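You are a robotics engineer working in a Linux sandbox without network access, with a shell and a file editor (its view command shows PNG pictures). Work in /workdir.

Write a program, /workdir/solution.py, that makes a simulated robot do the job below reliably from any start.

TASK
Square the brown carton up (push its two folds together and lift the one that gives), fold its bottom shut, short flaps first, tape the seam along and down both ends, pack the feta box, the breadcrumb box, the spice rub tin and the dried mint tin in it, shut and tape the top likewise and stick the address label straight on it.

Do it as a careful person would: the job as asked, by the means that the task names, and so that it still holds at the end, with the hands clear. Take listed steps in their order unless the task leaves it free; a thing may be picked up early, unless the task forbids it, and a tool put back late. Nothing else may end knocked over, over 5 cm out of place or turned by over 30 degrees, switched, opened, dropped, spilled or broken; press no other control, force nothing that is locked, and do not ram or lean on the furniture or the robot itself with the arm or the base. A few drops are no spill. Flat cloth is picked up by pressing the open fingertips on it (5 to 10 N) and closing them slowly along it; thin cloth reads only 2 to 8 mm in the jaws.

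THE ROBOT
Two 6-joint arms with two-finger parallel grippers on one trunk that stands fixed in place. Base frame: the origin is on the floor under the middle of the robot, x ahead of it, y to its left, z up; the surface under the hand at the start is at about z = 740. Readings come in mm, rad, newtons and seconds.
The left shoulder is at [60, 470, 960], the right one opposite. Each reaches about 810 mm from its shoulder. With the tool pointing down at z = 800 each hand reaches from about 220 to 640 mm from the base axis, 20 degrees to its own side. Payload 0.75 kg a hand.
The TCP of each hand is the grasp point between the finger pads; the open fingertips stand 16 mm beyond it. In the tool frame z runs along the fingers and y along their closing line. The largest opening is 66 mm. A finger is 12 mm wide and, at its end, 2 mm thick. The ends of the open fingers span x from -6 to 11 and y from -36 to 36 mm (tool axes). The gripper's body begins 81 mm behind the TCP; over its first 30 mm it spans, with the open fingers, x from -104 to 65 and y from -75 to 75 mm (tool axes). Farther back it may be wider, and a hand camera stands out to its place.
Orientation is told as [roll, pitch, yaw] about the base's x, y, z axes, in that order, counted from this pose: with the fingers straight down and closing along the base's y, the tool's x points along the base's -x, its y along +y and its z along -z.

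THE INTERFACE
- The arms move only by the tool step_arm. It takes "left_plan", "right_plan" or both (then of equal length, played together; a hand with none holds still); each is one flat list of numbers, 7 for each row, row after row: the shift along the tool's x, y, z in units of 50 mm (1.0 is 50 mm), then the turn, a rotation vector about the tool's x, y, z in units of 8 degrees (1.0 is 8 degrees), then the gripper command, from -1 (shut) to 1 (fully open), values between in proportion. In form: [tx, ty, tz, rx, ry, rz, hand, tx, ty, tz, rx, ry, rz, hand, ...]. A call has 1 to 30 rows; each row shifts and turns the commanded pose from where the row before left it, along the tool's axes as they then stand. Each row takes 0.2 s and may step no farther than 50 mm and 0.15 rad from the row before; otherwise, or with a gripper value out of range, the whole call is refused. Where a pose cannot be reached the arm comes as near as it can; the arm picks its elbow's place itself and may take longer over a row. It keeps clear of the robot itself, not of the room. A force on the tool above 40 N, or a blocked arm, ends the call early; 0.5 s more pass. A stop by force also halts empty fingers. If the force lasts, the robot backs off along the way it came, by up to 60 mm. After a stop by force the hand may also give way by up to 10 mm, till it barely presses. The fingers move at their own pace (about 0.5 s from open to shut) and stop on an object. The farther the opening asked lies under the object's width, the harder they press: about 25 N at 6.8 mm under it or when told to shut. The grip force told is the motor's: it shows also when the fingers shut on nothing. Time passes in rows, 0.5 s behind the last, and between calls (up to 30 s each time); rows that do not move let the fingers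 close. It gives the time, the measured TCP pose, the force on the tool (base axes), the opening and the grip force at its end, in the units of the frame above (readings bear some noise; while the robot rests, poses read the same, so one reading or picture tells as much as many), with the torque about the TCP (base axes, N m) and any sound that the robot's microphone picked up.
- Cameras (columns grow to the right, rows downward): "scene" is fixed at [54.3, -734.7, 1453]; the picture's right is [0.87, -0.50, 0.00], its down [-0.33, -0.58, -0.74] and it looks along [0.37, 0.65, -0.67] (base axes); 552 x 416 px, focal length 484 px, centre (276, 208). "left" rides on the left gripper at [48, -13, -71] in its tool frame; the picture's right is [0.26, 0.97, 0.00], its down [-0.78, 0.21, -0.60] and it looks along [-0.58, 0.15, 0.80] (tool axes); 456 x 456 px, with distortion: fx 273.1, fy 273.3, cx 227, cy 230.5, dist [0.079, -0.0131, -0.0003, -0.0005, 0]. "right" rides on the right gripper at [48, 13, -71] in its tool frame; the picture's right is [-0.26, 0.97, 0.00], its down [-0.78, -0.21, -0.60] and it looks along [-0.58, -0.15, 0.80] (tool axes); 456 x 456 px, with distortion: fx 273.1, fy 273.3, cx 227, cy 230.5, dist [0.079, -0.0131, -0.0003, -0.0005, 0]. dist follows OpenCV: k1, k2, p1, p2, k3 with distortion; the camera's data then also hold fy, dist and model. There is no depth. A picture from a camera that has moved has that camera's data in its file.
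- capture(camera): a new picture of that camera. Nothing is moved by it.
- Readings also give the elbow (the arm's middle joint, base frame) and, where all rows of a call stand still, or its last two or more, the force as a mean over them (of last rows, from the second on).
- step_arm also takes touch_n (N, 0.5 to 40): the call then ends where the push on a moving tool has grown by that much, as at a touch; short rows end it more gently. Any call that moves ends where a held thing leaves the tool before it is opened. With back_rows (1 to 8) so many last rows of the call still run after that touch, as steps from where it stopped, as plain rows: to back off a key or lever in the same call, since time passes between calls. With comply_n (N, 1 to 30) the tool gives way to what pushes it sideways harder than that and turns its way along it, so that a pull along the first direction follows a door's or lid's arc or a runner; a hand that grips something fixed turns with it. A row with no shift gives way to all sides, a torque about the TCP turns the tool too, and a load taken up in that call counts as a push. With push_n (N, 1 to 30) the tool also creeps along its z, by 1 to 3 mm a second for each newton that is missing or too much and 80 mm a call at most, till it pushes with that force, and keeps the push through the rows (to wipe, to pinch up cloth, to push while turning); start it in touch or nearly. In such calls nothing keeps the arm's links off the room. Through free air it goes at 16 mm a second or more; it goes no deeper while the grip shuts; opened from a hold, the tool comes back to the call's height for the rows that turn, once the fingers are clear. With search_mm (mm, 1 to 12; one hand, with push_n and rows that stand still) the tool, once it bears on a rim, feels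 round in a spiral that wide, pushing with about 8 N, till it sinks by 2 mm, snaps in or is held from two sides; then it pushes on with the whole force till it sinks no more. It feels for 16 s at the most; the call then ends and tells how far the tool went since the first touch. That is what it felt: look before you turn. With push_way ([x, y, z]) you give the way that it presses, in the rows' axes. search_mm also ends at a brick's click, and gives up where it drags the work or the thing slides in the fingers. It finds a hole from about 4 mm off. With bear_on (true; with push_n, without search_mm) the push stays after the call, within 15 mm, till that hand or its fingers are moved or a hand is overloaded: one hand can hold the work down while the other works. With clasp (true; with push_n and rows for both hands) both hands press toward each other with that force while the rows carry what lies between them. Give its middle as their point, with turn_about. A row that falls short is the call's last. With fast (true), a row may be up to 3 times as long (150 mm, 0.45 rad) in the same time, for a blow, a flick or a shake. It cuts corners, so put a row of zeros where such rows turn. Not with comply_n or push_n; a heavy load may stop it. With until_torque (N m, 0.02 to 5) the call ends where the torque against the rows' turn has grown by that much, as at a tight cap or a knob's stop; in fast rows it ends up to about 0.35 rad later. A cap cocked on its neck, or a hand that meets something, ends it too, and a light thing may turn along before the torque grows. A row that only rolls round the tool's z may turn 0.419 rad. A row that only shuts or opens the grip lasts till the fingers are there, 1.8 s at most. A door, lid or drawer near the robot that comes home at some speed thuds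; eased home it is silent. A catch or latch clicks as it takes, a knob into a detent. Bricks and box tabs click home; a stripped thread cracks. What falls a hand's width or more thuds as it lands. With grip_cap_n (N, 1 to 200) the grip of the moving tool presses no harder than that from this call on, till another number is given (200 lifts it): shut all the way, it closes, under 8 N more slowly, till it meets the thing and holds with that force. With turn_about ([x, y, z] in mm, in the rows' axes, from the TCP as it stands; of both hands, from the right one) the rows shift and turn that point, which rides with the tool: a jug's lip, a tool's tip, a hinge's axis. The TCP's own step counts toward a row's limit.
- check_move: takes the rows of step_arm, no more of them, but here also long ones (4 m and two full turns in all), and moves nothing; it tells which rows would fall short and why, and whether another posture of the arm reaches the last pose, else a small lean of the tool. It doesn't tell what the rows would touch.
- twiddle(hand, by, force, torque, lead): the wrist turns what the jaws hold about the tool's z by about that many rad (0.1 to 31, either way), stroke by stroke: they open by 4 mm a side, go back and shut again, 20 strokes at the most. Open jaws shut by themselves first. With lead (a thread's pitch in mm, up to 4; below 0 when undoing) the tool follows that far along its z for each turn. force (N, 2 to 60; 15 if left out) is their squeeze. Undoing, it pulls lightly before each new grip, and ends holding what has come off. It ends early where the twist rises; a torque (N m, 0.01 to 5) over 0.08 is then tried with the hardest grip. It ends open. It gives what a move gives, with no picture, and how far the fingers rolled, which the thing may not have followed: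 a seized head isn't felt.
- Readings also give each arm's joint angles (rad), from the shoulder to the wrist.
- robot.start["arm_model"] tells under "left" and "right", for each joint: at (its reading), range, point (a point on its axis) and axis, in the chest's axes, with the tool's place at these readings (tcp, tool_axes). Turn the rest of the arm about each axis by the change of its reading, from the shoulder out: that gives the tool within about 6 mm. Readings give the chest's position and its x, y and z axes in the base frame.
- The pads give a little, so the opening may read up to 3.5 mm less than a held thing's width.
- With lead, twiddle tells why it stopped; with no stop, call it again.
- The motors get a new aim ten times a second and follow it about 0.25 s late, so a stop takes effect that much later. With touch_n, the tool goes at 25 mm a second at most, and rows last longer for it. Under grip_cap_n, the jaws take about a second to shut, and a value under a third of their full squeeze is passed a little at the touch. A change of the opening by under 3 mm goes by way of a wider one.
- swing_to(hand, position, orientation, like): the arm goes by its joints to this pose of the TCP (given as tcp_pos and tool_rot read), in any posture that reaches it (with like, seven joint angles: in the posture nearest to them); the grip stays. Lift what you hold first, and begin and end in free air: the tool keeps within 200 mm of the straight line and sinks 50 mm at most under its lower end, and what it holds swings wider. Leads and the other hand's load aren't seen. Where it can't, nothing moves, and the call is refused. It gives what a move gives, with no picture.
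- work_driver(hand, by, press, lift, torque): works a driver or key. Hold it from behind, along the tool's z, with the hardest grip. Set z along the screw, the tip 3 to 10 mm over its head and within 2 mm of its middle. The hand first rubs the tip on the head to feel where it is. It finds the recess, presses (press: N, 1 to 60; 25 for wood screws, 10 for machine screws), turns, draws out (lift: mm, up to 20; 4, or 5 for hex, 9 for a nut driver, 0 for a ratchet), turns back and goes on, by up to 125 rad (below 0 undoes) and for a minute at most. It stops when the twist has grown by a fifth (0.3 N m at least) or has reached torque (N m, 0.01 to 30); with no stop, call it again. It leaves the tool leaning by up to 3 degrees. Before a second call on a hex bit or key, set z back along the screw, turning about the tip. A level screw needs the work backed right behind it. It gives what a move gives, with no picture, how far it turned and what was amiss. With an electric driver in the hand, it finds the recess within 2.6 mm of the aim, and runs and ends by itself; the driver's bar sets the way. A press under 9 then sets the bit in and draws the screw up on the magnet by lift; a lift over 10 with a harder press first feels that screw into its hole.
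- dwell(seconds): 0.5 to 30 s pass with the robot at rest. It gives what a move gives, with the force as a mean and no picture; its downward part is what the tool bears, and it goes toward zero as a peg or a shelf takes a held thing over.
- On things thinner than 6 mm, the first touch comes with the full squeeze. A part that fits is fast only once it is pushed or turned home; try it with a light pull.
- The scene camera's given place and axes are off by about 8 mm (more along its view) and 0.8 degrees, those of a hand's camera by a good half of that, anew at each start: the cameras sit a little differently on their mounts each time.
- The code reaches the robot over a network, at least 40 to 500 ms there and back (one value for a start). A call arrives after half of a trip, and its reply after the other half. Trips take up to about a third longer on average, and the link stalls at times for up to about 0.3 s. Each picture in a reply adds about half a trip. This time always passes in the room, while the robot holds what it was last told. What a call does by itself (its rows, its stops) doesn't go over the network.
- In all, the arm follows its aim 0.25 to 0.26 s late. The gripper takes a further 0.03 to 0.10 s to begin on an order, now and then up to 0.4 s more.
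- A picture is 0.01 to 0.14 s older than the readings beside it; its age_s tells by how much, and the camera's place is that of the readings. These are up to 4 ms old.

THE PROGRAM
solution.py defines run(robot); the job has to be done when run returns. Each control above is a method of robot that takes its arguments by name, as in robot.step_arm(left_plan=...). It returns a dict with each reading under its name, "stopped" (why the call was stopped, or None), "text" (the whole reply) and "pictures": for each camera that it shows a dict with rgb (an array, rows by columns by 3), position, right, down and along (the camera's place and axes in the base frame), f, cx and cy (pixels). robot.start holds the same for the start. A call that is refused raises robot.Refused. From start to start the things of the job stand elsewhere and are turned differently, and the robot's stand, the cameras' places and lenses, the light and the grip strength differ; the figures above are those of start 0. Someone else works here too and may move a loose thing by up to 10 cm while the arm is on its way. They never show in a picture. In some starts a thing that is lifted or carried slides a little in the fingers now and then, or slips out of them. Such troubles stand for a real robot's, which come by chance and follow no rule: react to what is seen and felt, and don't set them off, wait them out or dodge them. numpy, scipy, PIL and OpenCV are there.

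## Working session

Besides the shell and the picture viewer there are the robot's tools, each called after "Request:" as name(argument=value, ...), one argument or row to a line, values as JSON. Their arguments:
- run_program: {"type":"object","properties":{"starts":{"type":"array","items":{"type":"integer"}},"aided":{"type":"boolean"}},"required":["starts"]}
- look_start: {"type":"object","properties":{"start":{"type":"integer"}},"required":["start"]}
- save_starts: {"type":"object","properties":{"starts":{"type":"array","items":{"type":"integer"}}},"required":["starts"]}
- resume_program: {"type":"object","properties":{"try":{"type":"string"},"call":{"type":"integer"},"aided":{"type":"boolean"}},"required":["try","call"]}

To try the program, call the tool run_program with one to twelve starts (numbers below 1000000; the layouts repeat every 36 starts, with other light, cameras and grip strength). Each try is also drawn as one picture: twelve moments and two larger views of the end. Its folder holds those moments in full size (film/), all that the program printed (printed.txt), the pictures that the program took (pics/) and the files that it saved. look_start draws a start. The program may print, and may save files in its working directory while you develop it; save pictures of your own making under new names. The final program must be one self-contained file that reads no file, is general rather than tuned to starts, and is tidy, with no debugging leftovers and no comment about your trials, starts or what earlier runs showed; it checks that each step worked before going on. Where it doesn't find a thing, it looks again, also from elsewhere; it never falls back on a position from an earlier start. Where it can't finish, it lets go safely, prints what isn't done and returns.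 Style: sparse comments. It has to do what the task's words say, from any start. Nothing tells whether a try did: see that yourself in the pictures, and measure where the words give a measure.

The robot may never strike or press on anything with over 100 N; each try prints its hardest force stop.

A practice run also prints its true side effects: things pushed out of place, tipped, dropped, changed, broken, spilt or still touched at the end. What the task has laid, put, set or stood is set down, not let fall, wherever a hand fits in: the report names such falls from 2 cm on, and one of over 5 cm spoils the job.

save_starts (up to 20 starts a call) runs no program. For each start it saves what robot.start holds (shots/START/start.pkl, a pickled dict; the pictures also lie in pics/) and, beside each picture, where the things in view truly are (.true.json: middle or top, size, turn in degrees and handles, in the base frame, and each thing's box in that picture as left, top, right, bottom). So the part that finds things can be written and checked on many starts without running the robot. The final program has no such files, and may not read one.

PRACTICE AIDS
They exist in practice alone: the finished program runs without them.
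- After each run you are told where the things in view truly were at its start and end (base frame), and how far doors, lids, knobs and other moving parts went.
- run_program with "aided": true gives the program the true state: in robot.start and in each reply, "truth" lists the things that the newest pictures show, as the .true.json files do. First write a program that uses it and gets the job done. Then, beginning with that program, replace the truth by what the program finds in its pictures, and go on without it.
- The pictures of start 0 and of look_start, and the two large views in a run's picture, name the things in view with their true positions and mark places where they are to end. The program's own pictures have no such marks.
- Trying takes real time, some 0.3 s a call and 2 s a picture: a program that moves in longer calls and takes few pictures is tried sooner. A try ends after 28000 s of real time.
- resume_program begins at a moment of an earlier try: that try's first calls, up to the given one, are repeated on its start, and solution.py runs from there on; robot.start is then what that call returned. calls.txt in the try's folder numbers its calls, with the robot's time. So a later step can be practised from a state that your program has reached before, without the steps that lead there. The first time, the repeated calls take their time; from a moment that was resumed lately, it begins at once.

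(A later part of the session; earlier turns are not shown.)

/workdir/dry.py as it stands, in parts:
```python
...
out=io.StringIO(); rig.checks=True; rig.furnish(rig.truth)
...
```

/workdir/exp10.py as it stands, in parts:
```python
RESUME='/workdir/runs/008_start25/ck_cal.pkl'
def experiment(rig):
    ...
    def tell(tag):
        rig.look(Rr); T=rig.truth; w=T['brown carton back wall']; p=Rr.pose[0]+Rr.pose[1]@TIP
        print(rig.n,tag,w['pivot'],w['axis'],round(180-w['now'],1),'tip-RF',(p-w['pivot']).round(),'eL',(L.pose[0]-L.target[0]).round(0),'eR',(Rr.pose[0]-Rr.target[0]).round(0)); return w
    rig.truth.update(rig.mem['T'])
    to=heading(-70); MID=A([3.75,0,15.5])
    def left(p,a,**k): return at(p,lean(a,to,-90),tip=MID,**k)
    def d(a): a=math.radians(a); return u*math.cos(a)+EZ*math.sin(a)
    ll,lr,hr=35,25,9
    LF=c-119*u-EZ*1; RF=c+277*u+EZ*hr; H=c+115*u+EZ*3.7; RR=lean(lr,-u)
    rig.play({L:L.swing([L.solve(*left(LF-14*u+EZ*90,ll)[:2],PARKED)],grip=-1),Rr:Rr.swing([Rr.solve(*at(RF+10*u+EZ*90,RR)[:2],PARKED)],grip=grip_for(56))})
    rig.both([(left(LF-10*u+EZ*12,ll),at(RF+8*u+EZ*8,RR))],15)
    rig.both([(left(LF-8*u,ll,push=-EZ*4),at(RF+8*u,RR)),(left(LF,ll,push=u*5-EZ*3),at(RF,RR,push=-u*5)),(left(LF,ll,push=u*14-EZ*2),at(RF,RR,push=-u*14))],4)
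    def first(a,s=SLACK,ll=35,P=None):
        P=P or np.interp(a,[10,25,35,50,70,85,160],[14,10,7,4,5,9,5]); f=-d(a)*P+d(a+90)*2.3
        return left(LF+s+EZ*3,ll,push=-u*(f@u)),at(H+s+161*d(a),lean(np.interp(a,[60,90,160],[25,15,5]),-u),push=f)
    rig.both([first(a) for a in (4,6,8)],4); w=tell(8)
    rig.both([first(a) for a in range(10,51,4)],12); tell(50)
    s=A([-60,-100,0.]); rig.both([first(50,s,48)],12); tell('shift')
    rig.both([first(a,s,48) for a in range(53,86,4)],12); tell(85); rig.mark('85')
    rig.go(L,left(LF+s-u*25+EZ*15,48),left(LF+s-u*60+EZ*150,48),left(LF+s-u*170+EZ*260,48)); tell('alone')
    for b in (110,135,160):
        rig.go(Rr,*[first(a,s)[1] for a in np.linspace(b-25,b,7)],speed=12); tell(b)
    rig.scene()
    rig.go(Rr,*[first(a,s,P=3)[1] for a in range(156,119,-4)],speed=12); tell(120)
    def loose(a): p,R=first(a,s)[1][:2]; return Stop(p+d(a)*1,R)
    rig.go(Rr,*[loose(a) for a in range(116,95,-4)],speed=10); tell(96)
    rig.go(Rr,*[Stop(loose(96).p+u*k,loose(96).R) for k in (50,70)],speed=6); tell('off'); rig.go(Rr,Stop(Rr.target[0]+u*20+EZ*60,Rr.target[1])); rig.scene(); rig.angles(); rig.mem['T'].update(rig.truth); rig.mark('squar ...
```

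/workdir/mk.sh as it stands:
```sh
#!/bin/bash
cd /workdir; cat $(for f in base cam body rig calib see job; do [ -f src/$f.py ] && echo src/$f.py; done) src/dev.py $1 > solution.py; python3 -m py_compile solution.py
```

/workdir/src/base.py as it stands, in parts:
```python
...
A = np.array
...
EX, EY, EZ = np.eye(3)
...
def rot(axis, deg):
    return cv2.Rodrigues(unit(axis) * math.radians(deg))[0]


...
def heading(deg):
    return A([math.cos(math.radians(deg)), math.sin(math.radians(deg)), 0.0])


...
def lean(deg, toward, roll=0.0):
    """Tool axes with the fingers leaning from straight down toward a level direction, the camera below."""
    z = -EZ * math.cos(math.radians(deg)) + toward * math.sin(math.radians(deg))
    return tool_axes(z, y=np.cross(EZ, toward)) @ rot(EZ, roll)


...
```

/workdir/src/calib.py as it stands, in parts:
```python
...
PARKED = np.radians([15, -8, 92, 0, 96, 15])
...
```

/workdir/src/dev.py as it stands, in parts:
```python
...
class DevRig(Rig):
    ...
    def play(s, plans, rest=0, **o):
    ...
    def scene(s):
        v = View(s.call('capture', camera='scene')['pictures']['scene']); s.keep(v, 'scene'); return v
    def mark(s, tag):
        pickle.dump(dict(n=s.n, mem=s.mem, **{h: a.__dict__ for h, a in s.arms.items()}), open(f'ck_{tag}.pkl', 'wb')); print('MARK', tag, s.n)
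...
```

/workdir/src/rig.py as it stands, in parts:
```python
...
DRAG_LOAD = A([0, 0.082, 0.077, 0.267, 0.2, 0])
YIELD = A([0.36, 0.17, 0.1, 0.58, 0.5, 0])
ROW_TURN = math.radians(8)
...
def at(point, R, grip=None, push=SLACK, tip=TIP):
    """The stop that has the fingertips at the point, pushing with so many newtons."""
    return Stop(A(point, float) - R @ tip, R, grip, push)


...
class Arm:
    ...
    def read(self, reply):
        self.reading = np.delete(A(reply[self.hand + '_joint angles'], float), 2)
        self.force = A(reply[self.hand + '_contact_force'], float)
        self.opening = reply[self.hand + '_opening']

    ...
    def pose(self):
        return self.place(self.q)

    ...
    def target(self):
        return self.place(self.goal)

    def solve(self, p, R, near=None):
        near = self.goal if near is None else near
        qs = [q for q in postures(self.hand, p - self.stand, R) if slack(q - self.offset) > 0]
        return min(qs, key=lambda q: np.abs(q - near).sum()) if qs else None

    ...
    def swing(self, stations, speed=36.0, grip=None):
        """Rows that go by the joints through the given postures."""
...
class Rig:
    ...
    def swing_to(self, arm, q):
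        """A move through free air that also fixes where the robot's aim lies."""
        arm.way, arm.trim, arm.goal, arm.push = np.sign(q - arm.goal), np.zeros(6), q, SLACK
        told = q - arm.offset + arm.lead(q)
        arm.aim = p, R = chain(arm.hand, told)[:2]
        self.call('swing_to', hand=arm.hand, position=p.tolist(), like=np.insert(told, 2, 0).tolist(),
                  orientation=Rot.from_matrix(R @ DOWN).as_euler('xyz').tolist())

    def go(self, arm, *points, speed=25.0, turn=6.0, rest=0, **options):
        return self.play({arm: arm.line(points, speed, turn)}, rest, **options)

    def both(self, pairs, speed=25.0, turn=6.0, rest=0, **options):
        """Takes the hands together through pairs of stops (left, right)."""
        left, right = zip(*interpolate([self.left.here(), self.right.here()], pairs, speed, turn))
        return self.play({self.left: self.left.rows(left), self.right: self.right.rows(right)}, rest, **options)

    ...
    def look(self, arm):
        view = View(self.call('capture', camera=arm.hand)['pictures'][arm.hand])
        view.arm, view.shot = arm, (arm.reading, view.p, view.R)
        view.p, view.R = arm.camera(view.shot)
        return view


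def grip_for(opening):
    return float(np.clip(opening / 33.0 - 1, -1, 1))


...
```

```bash
cd /workdir; python3 - <<'E'
s=open('exp10.py').read()
s=s.replace("runs/008_start25/ck_cal","runs/026_start25/ck_85")
a=s.index("    rig.play({L:L.swing"); b=s.index("    def first")
s=s[:a]+s[b:]
a=s.index("    rig.both([first(a) for a in (4,6,8)]"); b=s.index("    for b in (110")
s=s[:a]+'''    s=A([-60,-100,0.]); print(Rr.force)
    rig.both([first(88,s,48,P=20)],4); tell('press'); print(Rr.force)
    for k in (4,8,14): rig.go(L,left(LF+s-u*k+EZ*3,48),speed=2); w=tell(k); print(Rr.force)
    if 180-w['now']<80 and not rig.checks: return
    rig.go(L,left(LF+s-u*25+EZ*15,48),left(LF+s-u*60+EZ*150,48),left(LF+s-u*170+EZ*260,48)); tell('alone')
'''+s[b:]
s=s.replace("[10,25,35,50,70,85,160],[14,10,7,4,5,9,5]","[85,100,120,160],[20,16,9,5]").replace("np.linspace(b-25,b,7)","np.linspace(b-22,b,7)")
open('exp10.py','w').write(s)
E
./mk.sh exp10.py && python3 dry.py 2>&1 | tail -1
```

```text
dry ok 65 calls 26 s
```

Request:
resume_program(
  try="026_start25",
  call=40,
  aided=true,
)

```text
start 25: the program ran to its end; ended at 112 s after 25 calls; force stops 2, the hardest at 44 N; side effects: none; picture: runs/027_start25/film.png
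truly, at the start (base frame, mm): brown carton middle [460.0, -163.0, 742.0], turned -90.0 degrees; feta box middle [443.0, 239.0, 766.0], turned -92.0 degrees; brown carton inside top [415.0, -163.0, 823.0], turned -90.0 degrees; breadcrumb box middle [347.0, 243.0, 768.0], turned -92.0 degrees; spice rub tin middle [439.0, 129.0, 767.0], turned 178.0 degrees; dried mint tin middle [343.0, 133.0, 769.0], turned 178.0 degrees; address label middle [581.0, 60.0, 815.0], turned -90.0 degrees; goods board middle [393.0, 193.0, 744.0], turned 178.0 degrees; brown carton left bottom flap middle [372.0, -128.0, 748.0], turned to 0.0 degrees (shut 90.0, open 0.0); brown carton front bottom flap middle [368.0, -163.0, 742.0], turned to 0.0 degrees (shut 90.0, open 0.0); brown carton left wall middle [459.0, -128.0, 748.0], turned to 2.0 degrees (shut 90.0, open 0.0); label feeder middle [607.0, 60.0, 777.0], turned -90.0 degrees; brown carton back bottom flap middle [369.0, -323.0, 751.0], turned to 0.0 degrees (shut 90.0, open 0.0); brown carton right bottom flap middle [373.0, -358.0, 745.0], turned to -0.0 degrees (shut 90.0, open 0.0); brown carton back wall middle [460.0, -323.0, 751.0], turned to 178.0 degrees (shut 90.0, open 0.0); brown carton left top flap middle [547.0, -127.0, 748.0], turned to 0.0 degrees (shut 90.0, open 0.0)
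truly, at the end (base frame, mm): brown carton middle [418.0, -238.0, 742.0], turned -88.0 degrees; feta box middle [443.0, 239.0, 766.0], turned -92.0 degrees; breadcrumb box middle [347.0, 243.0, 768.0], turned -92.0 degrees; spice rub tin middle [439.0, 129.0, 767.0], turned 178.0 degrees; brown carton right wall middle [422.0, -355.0, 824.0], turned to 90.0 degrees (shut 90.0, open 0.0); brown carton right bottom flap middle [334.0, -358.0, 823.0], turned to -0.0 degrees (shut 90.0, open 0.0); brown carton right top flap middle [509.0, -351.0, 823.0], turned to -0.0 degrees (shut 90.0, open 0.0); brown carton back wall middle [418.0, -238.0, 905.0], turned to 90.0 degrees (shut 90.0, open 0.0); brown carton back bottom flap middle [326.0, -241.0, 905.0], turned to 0.0 degrees (shut 90.0, open 0.0); red tape gun middle [442.0, -570.0, 769.0], turned 0.0 degrees; brown carton left bottom flap middle [326.0, -124.0, 824.0], turned to 0.0 degrees (shut 90.0, open 0.0); brown carton back top flap middle [509.0, -234.0, 905.0], turned to 0.0 degrees (shut 90.0, open 0.0); goods board middle [393.0, 193.0, 744.0], turned 178.0 degrees; label feeder middle [607.0, 60.0, 777.0], turned -90.0 degrees; brown carton front bottom flap middle [326.0, -241.0, 742.0], turned to 0.1 degrees (shut 90.0, open 0.0); carton leaflet middle [762.0, -260.0, 873.0], turned -90.0 degrees
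truly, parts that move: brown carton left bottom flap turns from 90 (shut) to 0 (open) degrees: 0 at the start, 0 to 0 on the way, 0 at the end; brown carton front bottom flap turns from 90 (shut) to 0 (open) degrees: 0 at the start, 0 to 0.1 on the way, 0.1 at the end; brown carton left wall turns from 90 (shut) to 0 (open) degrees: 2 at the start, 2 to 135 on the way, 135 at the end; brown carton back bottom flap turns from 90 (shut) to 0 (open) degrees: 0 at the start, 0 to 0 on the way, 0 at the end; brown carton right bottom flap turns from 90 (shut) to 0 (open) degrees: -0 at the start, -0 to -0 on the way, -0 at the end; brown carton back wall turns from 90 (shut) to 0 (open) degrees: 178 at the start, 45 to 178 on the way, 90 at the end; brown carton left top flap turns from 90 (shut) to 0 (open) degrees: 0 at the start, 0 to 0 on the way, 0 at the end; brown carton right wall turns from 90 (shut) to 0 (open) degrees: 2 at the start, 2 to 135 on the way, 90 at the end
[-2.3 -2.8  0.2]
42 press [401.0, -383.0, 903.0] [-1.0, -0.02, 0.0] 89.6 tip-RF [-2. -0.  2.] eL [-4. -1. -2.] eR [-0.  0.  1.]
[-1.7 -2.7  9. ]
44 4 [401.0, -383.0, 904.0] [-1.0, -0.01, 0.0] 88.9 tip-RF [-1. -0.  2.] eL [-0. -1.  3.] eR [0. 0. 1.]
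[-1.1 -1.3  5.1]
46 8 [402.0, -383.0, 904.0] [-1.0, -0.01, 0.0] 88.9 tip-RF [-2. -0.  2.] eL [-0. -1.  3.] eR [0. 0. 1.]
[-1.5 -2.2  4.6]
48 14 [402.0, -383.0, 903.0] [-1.0, -0.01, 0.0] 88.9 tip-RF [-2. -0.  3.] eL [ 1. -1.  2.] eR [0. 0. 1.]
[-1.3 -2.3  3.8]
50 alone [402.0, -383.0, 903.0] [-1.0, -0.02, 0.0] 88.9 tip-RF [-2. -0.  3.] eL [-1.  1.  1.] eR [0. 0. 1.]
52 110 [401.0, -322.0, 893.0] [-1.0, -0.02, 0.0] 111.0 tip-RF [-1. -1.  3.] eL [-1.  2.  1.] eR [ 0. -0.  1.]
54 135 [403.0, -271.0, 856.0] [-1.0, -0.01, 0.0] 135.0 tip-RF [-1. -1.  4.] eL [-2.  3.  1.] eR [ 2. -7.  2.]
55 STOP stopped in row 5 (right hand): the force on the tool passed its limit at 42 N (the readings are from after the stop); the commanded pose is now the measured one
56 160 [412.0, -253.0, 857.0] [-1.0, -0.03, 0.0] 135.0 tip-RF [-1. -2.  4.] eL [-2.  3.  0.] eR [0. 0. 0.]
58 STOP stopped in row 5 (right hand): the force on the tool passed its limit at 44 N (the readings are from after the stop); the commanded pose is now the measured one
59 120 [418.0, -239.0, 856.0] [-1.0, -0.04, 0.0] 135.0 tip-RF [-1. -4.  6.] eL [-2.  3.  0.] eR [0. 0. 0.]
61 96 [422.0, -353.0, 903.0] [-1.0, -0.04, 0.0] 90.1 tip-RF [-20. -10.   9.] eL [-2.  3.  0.] eR [ 2. -2.  7.]
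63 off [422.0, -353.0, 903.0] [-1.0, -0.04, 0.0] 90.0 tip-RF [-22. -79.   9.] eL [-2.  3.  0.] eR [-0. -1.  8.]
65  ([418.0, -238.0, 742.0], -88.0, 0) babf=0 batf=0 baw=90 frbf=0 lebf=0 ribf=-0 ritf=-0 riw=90
MARK square 65
```

```bash
cd /workdir
sed -i 's/YIELD = A(\[0.36, 0.17, 0.1, 0.58, 0.5, 0\])/YIELD = A([0.36, 0.25, 0.22, 0.58, 0.6, 0])/' src/rig.py
cat > exp11.py <<'E'
RESUME='/workdir/runs/027_start25/ck_square.pkl'
MID=A([3.75,0,15.5])
def experiment(rig):
    L,Rr=rig.left,rig.right
    def tell(tag,look=None):
        rig.look(look) if look else rig.scene()
        T={t['name'][13:]:t for t in rig.log[-1][3]['truth'] if 'carton' in t['name']}
        print(rig.n,tag,*[f"{''.join(w[:2] if i==0 else w[0] for i,w in enumerate(n.split()))}={t['now']:.0f}" for n,t in sorted(T.items()) if 'now' in t and 'top' not in n],*[(n[:2],t['pivot'],t['axis']) for n,t in sorted(T.items()) if n in('back bottom flap',)],'e',(L.pose[0]-L.target[0]).round(0),(Rr.pose[0]-Rr.target[0]).round(0))
    rig.swing_to(Rr,Rr.goal)
    C=A([418,-238,823.5]); e=heading(-88)
    def clasp(C,e,roll,gap=0,F=0,grip=grip_for(62)):
        RR=rot(e,-roll)@lean(62+roll*28/90,-e); RL=lean(62,heading(-68),-roll*.7)
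        return at(C-e*(118.5+gap),RL,-1,e*F,tip=MID),at(C+e*(118.5+gap),RR,grip,-e*F)
    l,r=clasp(C+EZ*130,e,0,30); rig.play({L:L.swing([L.solve(*l[:2])],grip=-1),Rr:Rr.swing([Rr.solve(*r[:2],PARKED)],grip=r.grip)})
    rig.both([clasp(C,e,0,15)],20); rig.both([clasp(C,e,0,0,2),clasp(C,e,0,0,10)],5); tell('clasped')
    D=A([420,-130,871.]); e2=heading(-60)
    rig.both([clasp(C+EZ*90,e,0,0,10)]+[clasp(C+EZ*90+(D-C)*[1,1,0]*r/90,heading(-88+28*r/90),r,0,10) for r in range(10,91,10)],15); tell('rolled')
    rig.both([clasp(D+EZ*10,e2,90,0,10)],12); rig.both([clasp(D-EZ*2,e2,90,0,10),clasp(D-EZ*2,e2,90,0,0),clasp(D,e2,90,20)],4); tell('stands'); rig.mem['D']=D; rig.mem['e']=e2; rig.mark('stands')
    e=e2; top=D+EZ*46.5
    def short(a,r=62,off=4):
        a=math.radians(a); out=[]
        for s,arm in ((-1,L),(1,Rr)):
            i=-s*e; p=top+s*e*115+r*(EZ*math.cos(a)+i*math.sin(a))+off*(EZ*math.sin(a)-i*math.cos(a))
            out.append(at(p,lean(65-math.degrees(a)*.15,i,0),-1))
        return out
    rig.both([short(0,62,25)],20); rig.both([short(a) for a in range(0,91,10)],10); tell('short90'); rig.both([short(a,62,6) for a in range(80,9,-10)],10); tell('released'); rig.mark('short')
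E
./mk.sh exp11.py && python3 dry.py 2>&1 | tail -12
```

```text
  File "/workdir/dry.py", line 24, in <module>
    with contextlib.redirect_stdout(out): GG['experiment'](rig)
                                          ~~~~~~~~~~~~~~~~^^^^^
  File "solution.py", line 660, in experiment
    rig.both([short(0,62,25)],20); rig.both([short(a) for a in range(0,91,10)],10); tell('short90'); rig.both([short(a,62,6) for a in range(80,9,-10)],10); tell('released'); rig.mark('short')
                                   ~~~~~~~~^^^^^^^^^^^^^^^^^^^^^^^^^^^^^^^^^^^^^^^
  File "solution.py", line 370, in both
    return self.play({self.left: self.left.rows(left), self.right: self.right.rows(right)}, rest, **options)
                                 ~~~~~~~~~~~~~~^^^^^^
  File "solution.py", line 302, in rows
    raise Failed(f'the {self.hand} arm cannot reach {np.round(stop.p)}')
Failed: the left arm cannot reach [367. -37. 981.]
```

```bash
cd /workdir && ls && cat mk.sh && wc -l src/*.py
```

```text
__pycache__
ba.py
calib0.py
calib1.py
calib2.py
calib3.py
chk004.py
chkcal.py
dry.py
exp1.py
exp10.py
exp11.py
exp2.py
exp3.py
exp4.py
exp5.py
exp6.py
exp7.py
exp8.py
exp9.py
feas.py
gunm.py
hull.py
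lib.py
mk.sh
mont.py
overlay.py
pickviews.py
pics
plans.py
plot.py
runs
servo1.py
servo2.py
servo3.py
servo4.py
shots
solution.py
src
start0
v
#!/bin/bash
cd /workdir; cat $(for f in base cam body rig calib see job; do [ -f src/$f.py ] && echo src/$f.py; done) src/dev.py $1 > solution.py; python3 -m py_compile solution.py
  112 src/base.py
   46 src/body.py
  160 src/calib.py
   31 src/cam.py
   61 src/dev.py
  224 src/rig.py
  634 total
```

```bash
cd /workdir && cat src/base.py src/cam.py src/body.py
```

```text
import collections
import functools
import math
import numpy as np
import cv2
from scipy.spatial.transform import Rotation as Rot
from scipy.optimize import least_squares

A = np.array
TABLE = 740.0
DOWN = np.diag([-1.0, 1.0, -1.0])
EX, EY, EZ = np.eye(3)
TIP = A([-1.5, 0.0, 15.5])
SIDE = {'left': -1.0, 'right': 1.0}
Q_LO = A([-3.054, -1.815, 0.2, -3.054, -1.832, -3.054])
Q_HI = A([3.054, 1.221, 3.106, 3.054, 2.199, 3.054])
UPPER, BEND, FORE, HAND = math.hypot(300, 60), math.atan2(60, 300), 300.0, 199.8


def unit(v):
    v = np.asarray(v, float)
    return v / (np.linalg.norm(v) + 1e-12)


def rot(axis, deg):
    return cv2.Rodrigues(unit(axis) * math.radians(deg))[0]


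def rotvec(R):
    return Rot.from_matrix(R).as_rotvec()


def from_rotvec(v):
    return cv2.Rodrigues(np.asarray(v, float))[0]


def tool_axes(z, y=None, x=None):
    z = unit(z)
    if y is None:
        y = np.cross(z, x)
    y = unit(np.asarray(y, float) - z * np.dot(y, z))
    return np.column_stack([np.cross(y, z), y, z])


def heading(deg):
    return A([math.cos(math.radians(deg)), math.sin(math.radians(deg)), 0.0])


def bearing(v):
    return math.degrees(math.atan2(v[1], v[0]))


def lean(deg, toward, roll=0.0):
    """Tool axes with the fingers leaning from straight down toward a level direction, the camera below."""
    z = -EZ * math.cos(math.radians(deg)) + toward * math.sin(math.radians(deg))
    return tool_axes(z, y=np.cross(EZ, toward)) @ rot(EZ, roll)


def _ry(a):
    c, s = math.cos(a), math.sin(a)
    return A([[c, 0, s], [0, 1, 0], [-s, 0, c]])


def _rz(a):
    c, s = math.cos(a), math.sin(a)
    return A([[c, -s, 0], [s, c, 0], [0, 0, 1]])


def shoulder(hand):
    return A([60.0, -470.0 * SIDE[hand], 960.0])


def chain(hand, q):
    """TCP, tool axes, joint points and joint axes."""
    s, S = SIDE[hand], shoulder(hand)
    R1 = _rz(s * q[0])
    E = S + R1 @ _ry(q[1] + BEND) @ EZ * UPPER
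    R3 = R1 @ _ry(q[1] + q[2])
    W = E + R3[:, 2] * FORE
    R4 = R3 @ _rz(s * q[3])
    R5 = R4 @ _ry(q[4])
    R = R5 @ _rz(s * q[5])
    axes = A([s * EZ, R1[:, 1], R1[:, 1], s * R3[:, 2], R4[:, 1], s * R5[:, 2]])
    return W + R[:, 2] * HAND, R, A([S, S, E, W, W, W]), axes


def postures(hand, p, R):
    """All joint sets for a pose, whatever the limits."""
    s = SIDE[hand]
    w = p - R[:, 2] * HAND - shoulder(hand)
    d = np.linalg.norm(w)
    c = (d * d - UPPER ** 2 - FORE ** 2) / (2 * UPPER * FORE)
    if abs(c) > 1:
        return []
    e = math.acos(c)
    head = math.atan2(w[1], w[0])
    q1 = math.atan2(math.hypot(w[0], w[1]), w[2]) - math.atan2(FORE * math.sin(e), UPPER + FORE * c) - BEND
    M = (_rz(head) @ _ry(q1 + e + BEND)).T @ R
    b = math.acos(max(-1.0, min(1.0, M[2, 2])))
    return [A([s * head, q1, e + BEND, s * math.atan2(k * M[1, 2], k * M[0, 2]), k * b,
               s * math.atan2(k * M[2, 1], -k * M[2, 0])]) for k in (1, -1)]


def slack(q):
    return float(min((q - Q_LO).min(), (Q_HI - q).min()))


def ik(hand, p, R, near=None):
    qs = [q for q in postures(hand, p, R) if slack(q) > 0]
    if not qs:
        return None
    return qs[0] if near is None else min(qs, key=lambda q: np.abs(q - near).sum())
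class View:
    """A picture with its camera; R holds the picture's right, down and along as columns."""

    def __init__(self, pic):
        self.rgb = np.ascontiguousarray(pic['rgb'])
        self.p = A(pic['position'], float)
        u, _, vt = np.linalg.svd(np.column_stack([pic['right'], pic['down'], pic['along']]))
        self.R = u @ vt
        self.f = A([pic['f'], pic.get('fy', pic['f'])], float)
        self.c = A([pic['cx'], pic['cy']], float)
        self.dist = A(pic.get('dist', np.zeros(5)), float)
        self.h, self.w = self.rgb.shape[:2]

    def project(self, P, p=None, R=None):
        X = (np.asarray(P, float) - (self.p if p is None else p)) @ (self.R if R is None else R)
        z = np.maximum(X[..., 2], 1.0)
        x, y = X[..., 0] / z, X[..., 1] / z
        k1, k2, p1, p2, _ = self.dist
        r2 = np.minimum(x * x + y * y, 3.0)
        k = 1 + k1 * r2 + k2 * r2 * r2
        return np.stack([x * k + 2 * p1 * x * y + p2 * (r2 + 2 * x * x),
                         y * k + p1 * (r2 + 2 * y * y) + 2 * p2 * x * y], -1) * self.f + self.c

    def rays(self, uv):
        n = (np.asarray(uv, float).reshape(-1, 2) - self.c) / self.f
        n = cv2.undistortPoints(n.reshape(-1, 1, 2), np.eye(3), self.dist).reshape(-1, 2)
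        return np.column_stack([n, np.ones(len(n))]) @ self.R.T

    def on_level(self, uv, z):
        d = self.rays(uv)
        return self.p + d * ((z - self.p[2]) / np.minimum(d[:, 2], -1e-3))[:, None]
class Box:
    def __init__(self, centre, axes, size):
        self.centre, self.axes, self.half = A(centre, float), axes, A(size, float) / 2

    def distance(self, points):
        d = np.abs((points - self.centre) @ self.axes) - self.half
        return np.linalg.norm(np.maximum(d, 0), axis=-1) + np.minimum(d.max(-1), 0)

    def moved(self, p, R):
        return Box(p + R @ self.centre, R @ self.axes, self.half * 2)

    def edges(self, step=14.0):
        lines = [np.linspace(-h, h, 2 + int(2 * h / step)) for h in self.half]
        grid = np.stack(np.meshgrid(*lines), -1).reshape(-1, 3)
        return self.centre + grid[(np.abs(grid) > self.half - 1e-6).sum(1) >= 2] @ self.axes.T


def span(x, y, z):
    ends = A([x, y, z], float)
    return Box(ends.mean(1), np.eye(3), np.abs(ends[:, 1] - ends[:, 0]))


@functools.lru_cache(None)
def hand_shape(hand, opening):
    """The hand as boxes in the tool's axes, and points on them."""
    s, g = SIDE[hand], opening / 2
    boxes = [span((-24, 24), (-75, 75), (-100, -73)), span((-38, 15), (-22, 22), (-133, -100)),
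             span((-110, -62), (-22, 22), (-138, -96)), span((-62, -38), (-10, 10), (-133, -117)),
             span((24, 62), (5 * s, 21 * s), (-92, -65)), span((-36, 36), (-36, 36), (-230, -133))]
    for k in (-1, 1):
        boxes += [span(x, (k * g, k * (g + thick)), z) for x, thick, z in (
            ((-2, 10), 4, (5, 15.5)), ((-6, 13), 9, (-7, 5)), ((-14, 16), 15, (-20, -7)),
            ((-22, 22), 20, (-35, -20)), ((-26, 27), 23, (-73, -35)))]
    return boxes, np.vstack([box.edges() for box in boxes])


def arm_shape(arm, q, grip):
    """Hand and forearm as boxes in the base frame, and points on them."""
    p, R, joints, axes = chain(arm.hand, q)
    boxes, points = hand_shape(arm.hand, round(33 * (grip + 1)))
    fore = Box((joints[2] + joints[3]) / 2 + arm.stand, tool_axes(axes[3], y=axes[1]), (60, 60, FORE + 40))
    return [box.moved(p + arm.stand, R) for box in boxes] + [fore], np.vstack([p + arm.stand + points @ R.T, fore.edges(25)])


def clearance(points, boxes):
    return min((float(box.distance(points).min()) for box in boxes), default=1e3)
```

```bash
cd /workdir && cat src/rig.py src/dev.py
```

```text
class Failed(Exception):
    pass


# Degrees a joint trails its aim: per N m of weight, for friction, for friction per N m, and per N m of push.
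SAG = A([0, 0.193, 0.064, 0.575, 0.047, 0])
DRAG = A([0.15, 0.49, 0.108, 0.066, 0.197, 0.18])
DRAG_LOAD = A([0, 0.082, 0.077, 0.267, 0.2, 0])
YIELD = A([0.36, 0.25, 0.22, 0.58, 0.6, 0])
ROW_TURN = math.radians(8)
SLACK = np.zeros(3)
Stop = collections.namedtuple('Stop', 'p R grip push', defaults=(None, SLACK))


def at(point, R, grip=None, push=SLACK, tip=TIP):
    """The stop that has the fingertips at the point, pushing with so many newtons."""
    return Stop(A(point, float) - R @ tip, R, grip, push)


def interpolate(last, groups, speed, turn):
    """Even steps through groups of stops that are reached together."""
    for group in groups:
        group = [b if b.grip is not None else b._replace(grip=a.grip) for a, b in zip(last, (Stop(*g) for g in group))]
        steps = [(b.p - a.p, rotvec(a.R.T @ b.R), b.push - a.push) for a, b in zip(last, group)]
        need = max(max(np.linalg.norm(d) / speed, math.degrees(np.linalg.norm(v)) / turn, np.linalg.norm(f) / 5) for d, v, f in steps)
        n = max(1, math.ceil(need - 1e-3))
        for t in np.arange(1, n + 1) / n:
            yield [Stop(a.p + d * t, a.R @ from_rotvec(v * t), b.grip, a.push + f * t) for a, b, (d, v, f) in zip(last, group, steps)]
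        last = group


def told_pose(reply, hand):
    return A(reply[hand + '_tcp_pos'], float), Rot.from_euler('xyz', reply[hand + '_tool_rot']).as_matrix() @ DOWN


class Arm:
    """Joint angles here are true ones: the readings plus the calibrated offsets."""

    def __init__(self, hand, reply):
        self.hand = hand
        self.offset, self.mount, self.stand = np.zeros(6), np.zeros(6), np.zeros(3)
        self.way, self.trim = np.zeros(6), np.zeros(6)
        self.grip, self.load, self.push = 1.0, None, SLACK
        self.read(reply)
        self.aim = told_pose(reply, hand)
        self.goal = self.q

    def read(self, reply):
        self.reading = np.delete(A(reply[self.hand + '_joint angles'], float), 2)
        self.force = A(reply[self.hand + '_contact_force'], float)
        self.opening = reply[self.hand + '_opening']

    @property
    def q(self):
        return self.reading + self.offset

    def place(self, q):
        p, R = chain(self.hand, q)[:2]
        return p + self.stand, R

    @property
    def pose(self):
        return self.place(self.q)

    @property
    def target(self):
        return self.place(self.goal)

    def solve(self, p, R, near=None):
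        near = self.goal if near is None else near
        qs = [q for q in postures(self.hand, p - self.stand, R) if slack(q - self.offset) > 0]
        return min(qs, key=lambda q: np.abs(q - near).sum()) if qs else None

    def lead(self, q):
        p, R, P, axes = chain(self.hand, q)
        masses = [((P[1] + P[2]) / 2, 0.8, 2), ((P[2] + P[3]) / 2, 0.9, 3), (P[3] + R[:, 2] * 80, 0.9, 6)]
        if self.load is not None:
            masses.append((p + R @ self.load[1], self.load[0], 6))
        g = np.zeros(6)
        for c, m, n in masses:
            r = c - P[:n]
            g[:n] += 0.00981 * m * (r[:, 1] * axes[:n, 0] - r[:, 0] * axes[:n, 1])
        push = np.cross(axes, p + R @ TIP - P) @ self.push / 1000
        return np.radians(SAG * g + YIELD * push + self.way * (DRAG + DRAG_LOAD * np.abs(g)))

    def row(self, q, grip, push):
        step = q - self.goal
        self.way = np.clip(self.way + step / 0.001, -1, 1)
        self.trim *= np.exp(-np.abs(step).max() / 0.5)
        self.goal, self.grip, self.push = q, grip, push
        p, R = chain(self.hand, q - self.offset + self.lead(q) + self.trim)[:2]
        p0, R0 = self.aim
        shift, turn = R0.T @ (p - p0), rotvec(R0.T @ R)
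        k = min(1.0, 49.0 / (np.linalg.norm(shift) + 1e-9), 0.147 / (np.linalg.norm(turn) + 1e-9))
        self.aim = p0 + R0 @ shift * k, R0 @ from_rotvec(turn * k)
        return [*(shift * k / 50), *(turn * k / ROW_TURN), grip]

    def wait(self, rows=1):
        return [(self.goal, self.grip, self.push)] * rows

    def here(self):
        return Stop(*self.target, self.grip, self.push)

    def line(self, stops, speed=25.0, turn=6.0):
        """Rows (joints, grip, push) through the stops, at mm and degrees a row."""
        return self.rows([stop for stop, in interpolate([self.here()], [[s] for s in stops], speed, turn)])

    def rows(self, stops):
        q, rows = self.goal, []
        for stop in stops:
            q, last = self.solve(stop.p, stop.R, q), q
            if q is None or np.abs(q - last).max() > 0.7:
                raise Failed(f'the {self.hand} arm cannot reach {np.round(stop.p)}')
            rows.append((q, stop.grip, stop.push))
        return rows

    def swing(self, stations, speed=36.0, grip=None):
        """Rows that go by the joints through the given postures."""
        q, rows = self.goal, []
        for q1 in stations:
            poses = [chain(self.hand, q + (q1 - q) * t)[:2] for t in np.linspace(0, 1, 7)]
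            need = max(max(np.linalg.norm(a[0] - b[0]) / speed, np.linalg.norm(rotvec(a[1].T @ b[1])) / (speed / 290))
                       for a, b in zip(poses, poses[1:]))
            n = max(1, math.ceil(max(6 * need, np.abs(q1 - q).max() / 0.16)))
            rows += [(q + (q1 - q) * t, self.grip if grip is None else grip, SLACK) for t in np.arange(1, n + 1) / n]
            q = q1
        return rows

    def camera(self, shot):
        """True place and axes of the hand camera for a shot (joint readings, told place, told axes)."""
        reading, place, axes = shot
        p0, R0 = chain(self.hand, reading)[:2]
        p, R = self.place(reading + self.offset)
        return p + R @ (R0.T @ (place - p0) + self.mount[:3]), R @ from_rotvec(self.mount[3:]) @ R0.T @ axes


class Rig:
    def __init__(self, robot):
        self.robot = robot
        self.left, self.right = Arm('left', robot.start), Arm('right', robot.start)
        self.arms = {'left': self.left, 'right': self.right}
        self.reply = robot.start

    def call(self, name, **args):
        reply = getattr(self.robot, name)(**args)
        if 'left_tcp_pos' in reply:
            self.reply = reply
            for arm in self.arms.values():
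                arm.read(reply)
        return reply

    def play(self, plans, rest=0, **options):
        """Runs {arm: rows} together; returns why it stopped, or None."""
        n = max(len(rows) for rows in plans.values()) + rest
        for start in range(0, n, 30):
            args = {}
            for arm, rows in plans.items():
                part = [rows[min(i, len(rows) - 1)] for i in range(start, min(start + 30, n))]
                args[arm.hand + '_plan'] = [float(x) for row in part for x in arm.row(*row)]
            stopped = self.call('step_arm', **args, **options)['stopped']
            if stopped:
                for arm in plans:
                    arm.aim, arm.goal, arm.push = told_pose(self.reply, arm.hand), arm.q, SLACK
                return stopped
        return None

    def swing_to(self, arm, q):
        """A move through free air that also fixes where the robot's aim lies."""
        arm.way, arm.trim, arm.goal, arm.push = np.sign(q - arm.goal), np.zeros(6), q, SLACK
        told = q - arm.offset + arm.lead(q)
        arm.aim = p, R = chain(arm.hand, told)[:2]
        self.call('swing_to', hand=arm.hand, position=p.tolist(), like=np.insert(told, 2, 0).tolist(),
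                  orientation=Rot.from_matrix(R @ DOWN).as_euler('xyz').tolist())

    def go(self, arm, *points, speed=25.0, turn=6.0, rest=0, **options):
        return self.play({arm: arm.line(points, speed, turn)}, rest, **options)

    def both(self, pairs, speed=25.0, turn=6.0, rest=0, **options):
        """Takes the hands together through pairs of stops (left, right)."""
        left, right = zip(*interpolate([self.left.here(), self.right.here()], pairs, speed, turn))
        return self.play({self.left: self.left.rows(left), self.right: self.right.rows(right)}, rest, **options)

    def settle(self, *arms, tolerance=1.2):
        """Trims the aim until the free hands stand where they should."""
        for _ in range(3):
            off = [a for a in arms if np.linalg.norm(a.pose[0] - a.target[0]) > tolerance]
            if not off:
                return
            for arm in off:
                miss = arm.goal - arm.q
                back = (miss * arm.way < 0) & (np.abs(miss) > 0.0015)
                arm.trim += np.where(back, 0.3, 1.0) * miss
                arm.way = np.where(back, np.sign(miss), arm.way)
            self.play({arm: arm.wait() for arm in off})

    def fingers(self, arm, opening, rest=1, **options):
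        return self.play({arm: [(arm.goal, grip_for(opening), arm.push)]}, rest, **options)

    def look(self, arm):
        view = View(self.call('capture', camera=arm.hand)['pictures'][arm.hand])
        view.arm, view.shot = arm, (arm.reading, view.p, view.R)
        view.p, view.R = arm.camera(view.shot)
        return view


def grip_for(opening):
    return float(np.clip(opening / 33.0 - 1, -1, 1))


def camera_frame(hand):
    s = SIDE[hand]
    right = unit([-0.26 * s, 0.97, 0])
    along = A([-0.58, -0.15 * s, 0.80])
    along = unit(along - right * (along @ right))
    return A([48.0, 13.0 * s, -71.0]), np.column_stack([right, np.cross(along, right), along])


def gaze(hand, eye, target, ahead):
    """Tool pose with the camera at eye, looking at target, the picture's bottom toward ahead."""
    place, axes = camera_frame(hand)
    along = unit(A(target, float) - A(eye, float))
    right = unit(np.cross(A(ahead, float), along))
    R = np.column_stack([right, np.cross(along, right), along]) @ axes.T
    return A(eye, float) - R @ place, R
import pickle, time, os, sys, traceback
np.set_printoptions(suppress=True, linewidth=170, precision=2)
class DevRig(Rig):
    def __init__(s, robot, resume=None):
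        Rig.__init__(s, robot); s.n = 0; s.log = []; s.views = []; s.mem = {}; s.truth = {}
        s.note(robot.start)
        if resume:
            st = pickle.load(open(resume, 'rb')); s.n = st['n']; s.mem = st['mem']
            for h in SIDE: s.arms[h].__dict__.update(st[h])
    def note(s, o):
        for t in o.get('truth') or []: s.truth[t['name']] = t
    def call(s, name, **kw):
        s.n += 1
        o = Rig.call(s, name, **kw); s.note(o)
        s.log.append((s.n, name, kw, {k: v for k, v in o.items() if k != 'pictures'}, {h: dict(a.__dict__) for h, a in s.arms.items()}))
        if o.get('stopped'): print(s.n, 'STOP', o['stopped'][:160])
        for k in o:
            if 'sound' in k or 'heard' in k: print(s.n, 'SOUND', o[k])
        return o
    obstacles = {}; checks = False
    def play(s, plans, rest=0, **o):
        if s.checks:
            n = max(map(len, plans.values())); worst = {}
            for i in sorted({*range(0, n, 2), n-1}):
                S = {}
                for a in s.arms.values():
                    q, g = plans[a][min(i, len(plans[a])-1)][:2] if a in plans else (a.goal, a.grip); S[a.hand] = arm_shape(a, q, g)
                    if a not in plans: continue
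                    D = {k: clearance(S[a.hand][1], b) for k, b in s.obstacles.items()}; D['table'] = S[a.hand][1][:, 2].min()-TABLE
                    D['lim'] = math.degrees(slack(q))*1.5; D['reach'] = 605-np.linalg.norm(chain(a.hand, q)[2][3]-shoulder(a.hand)); D['sing'] = abs(math.degrees(q[4]))
                    for k, d in D.items(): worst[a.hand[0]+':'+k] = min(worst.get(a.hand[0]+':'+k, (1e3, 0)), (round(d), i))
                worst['hands'] = min(worst.get('hands', (1e3, 0)), (round(clearance(S['left'][1], S['right'][0])), i))
            print('CHK', s.n+1, f'n={n}', *[f'{k}={d}@{i}' for k, (d, i) in worst.items() if d < 15], file=sys.stderr)
        return Rig.play(s, plans, rest, **o)
    def furnish(s, T):
        s.obstacles = {n.split()[0]: [Box(t['centre'], rot(EZ, t['yaw']), t['size'])] for n, t in T.items() if 'size' in t and 'centre' in t and 'carton' not in n and 'gun' not in n}
        t = T.get('red tape gun')
        if t: s.obstacles['gun'] = [b.moved(A(t['centre'], float), rot(EZ, t['yaw'])) for b in (span((-18, 89), (-43, 63), (-29, 29)), span((-153, -18), (-27, -6), (-17, 17)), span((89, 153), (-60, 0), (-29, 29)))]
    def look(s, arm):
        v = Rig.look(s, arm); s.keep(v, arm.hand); return v
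    def keep(s, v, cam):
        s.views.append(dict(n=s.n, cam=cam, view={k: x for k, x in v.__dict__.items() if k != 'arm'}, truth=s.log[-1][3].get('truth'), arms={h: dict(a.__dict__) for h, a in s.arms.items()}))
    def scene(s):
        v = View(s.call('capture', camera='scene')['pictures']['scene']); s.keep(v, 'scene'); return v
    def mark(s, tag):
        pickle.dump(dict(n=s.n, mem=s.mem, **{h: a.__dict__ for h, a in s.arms.items()}), open(f'ck_{tag}.pkl', 'wb')); print('MARK', tag, s.n)
    def show(s, tag='', *arms):
        for a in arms or s.arms.values():
            p, R = a.pose; g, G = a.target
            print(s.n, tag, a.hand[0], p.round(0), 'err', (p-g).round(1), np.degrees(rotvec(R @ G.T)).round(1), 'F', a.force.round(0), 'op', a.opening)
    def angles(s, tag=''):
        T = {t['name']: t for t in s.log[-1][3].get('truth') or []}
        c = T.get('brown carton')
        print(s.n, tag, (c['centre'], c['yaw'], c['tilt']) if c else '-', ' '.join(''.join(w[:2] if i == 0 else w[0] for i, w in enumerate(n.split()[2:]))+f"={t['now']:.0f}" for n, t in sorted(T.items()) if 'now' in t))
    def save(s):
        pickle.dump(dict(log=s.log, views=s.views), open('log.pkl', 'wb'))
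def run(robot):
    rig = DevRig(robot, globals().get('RESUME'))
    try: experiment(rig)
    except Exception: traceback.print_exc(file=sys.stdout, limit=-3)
    finally: rig.save()
```

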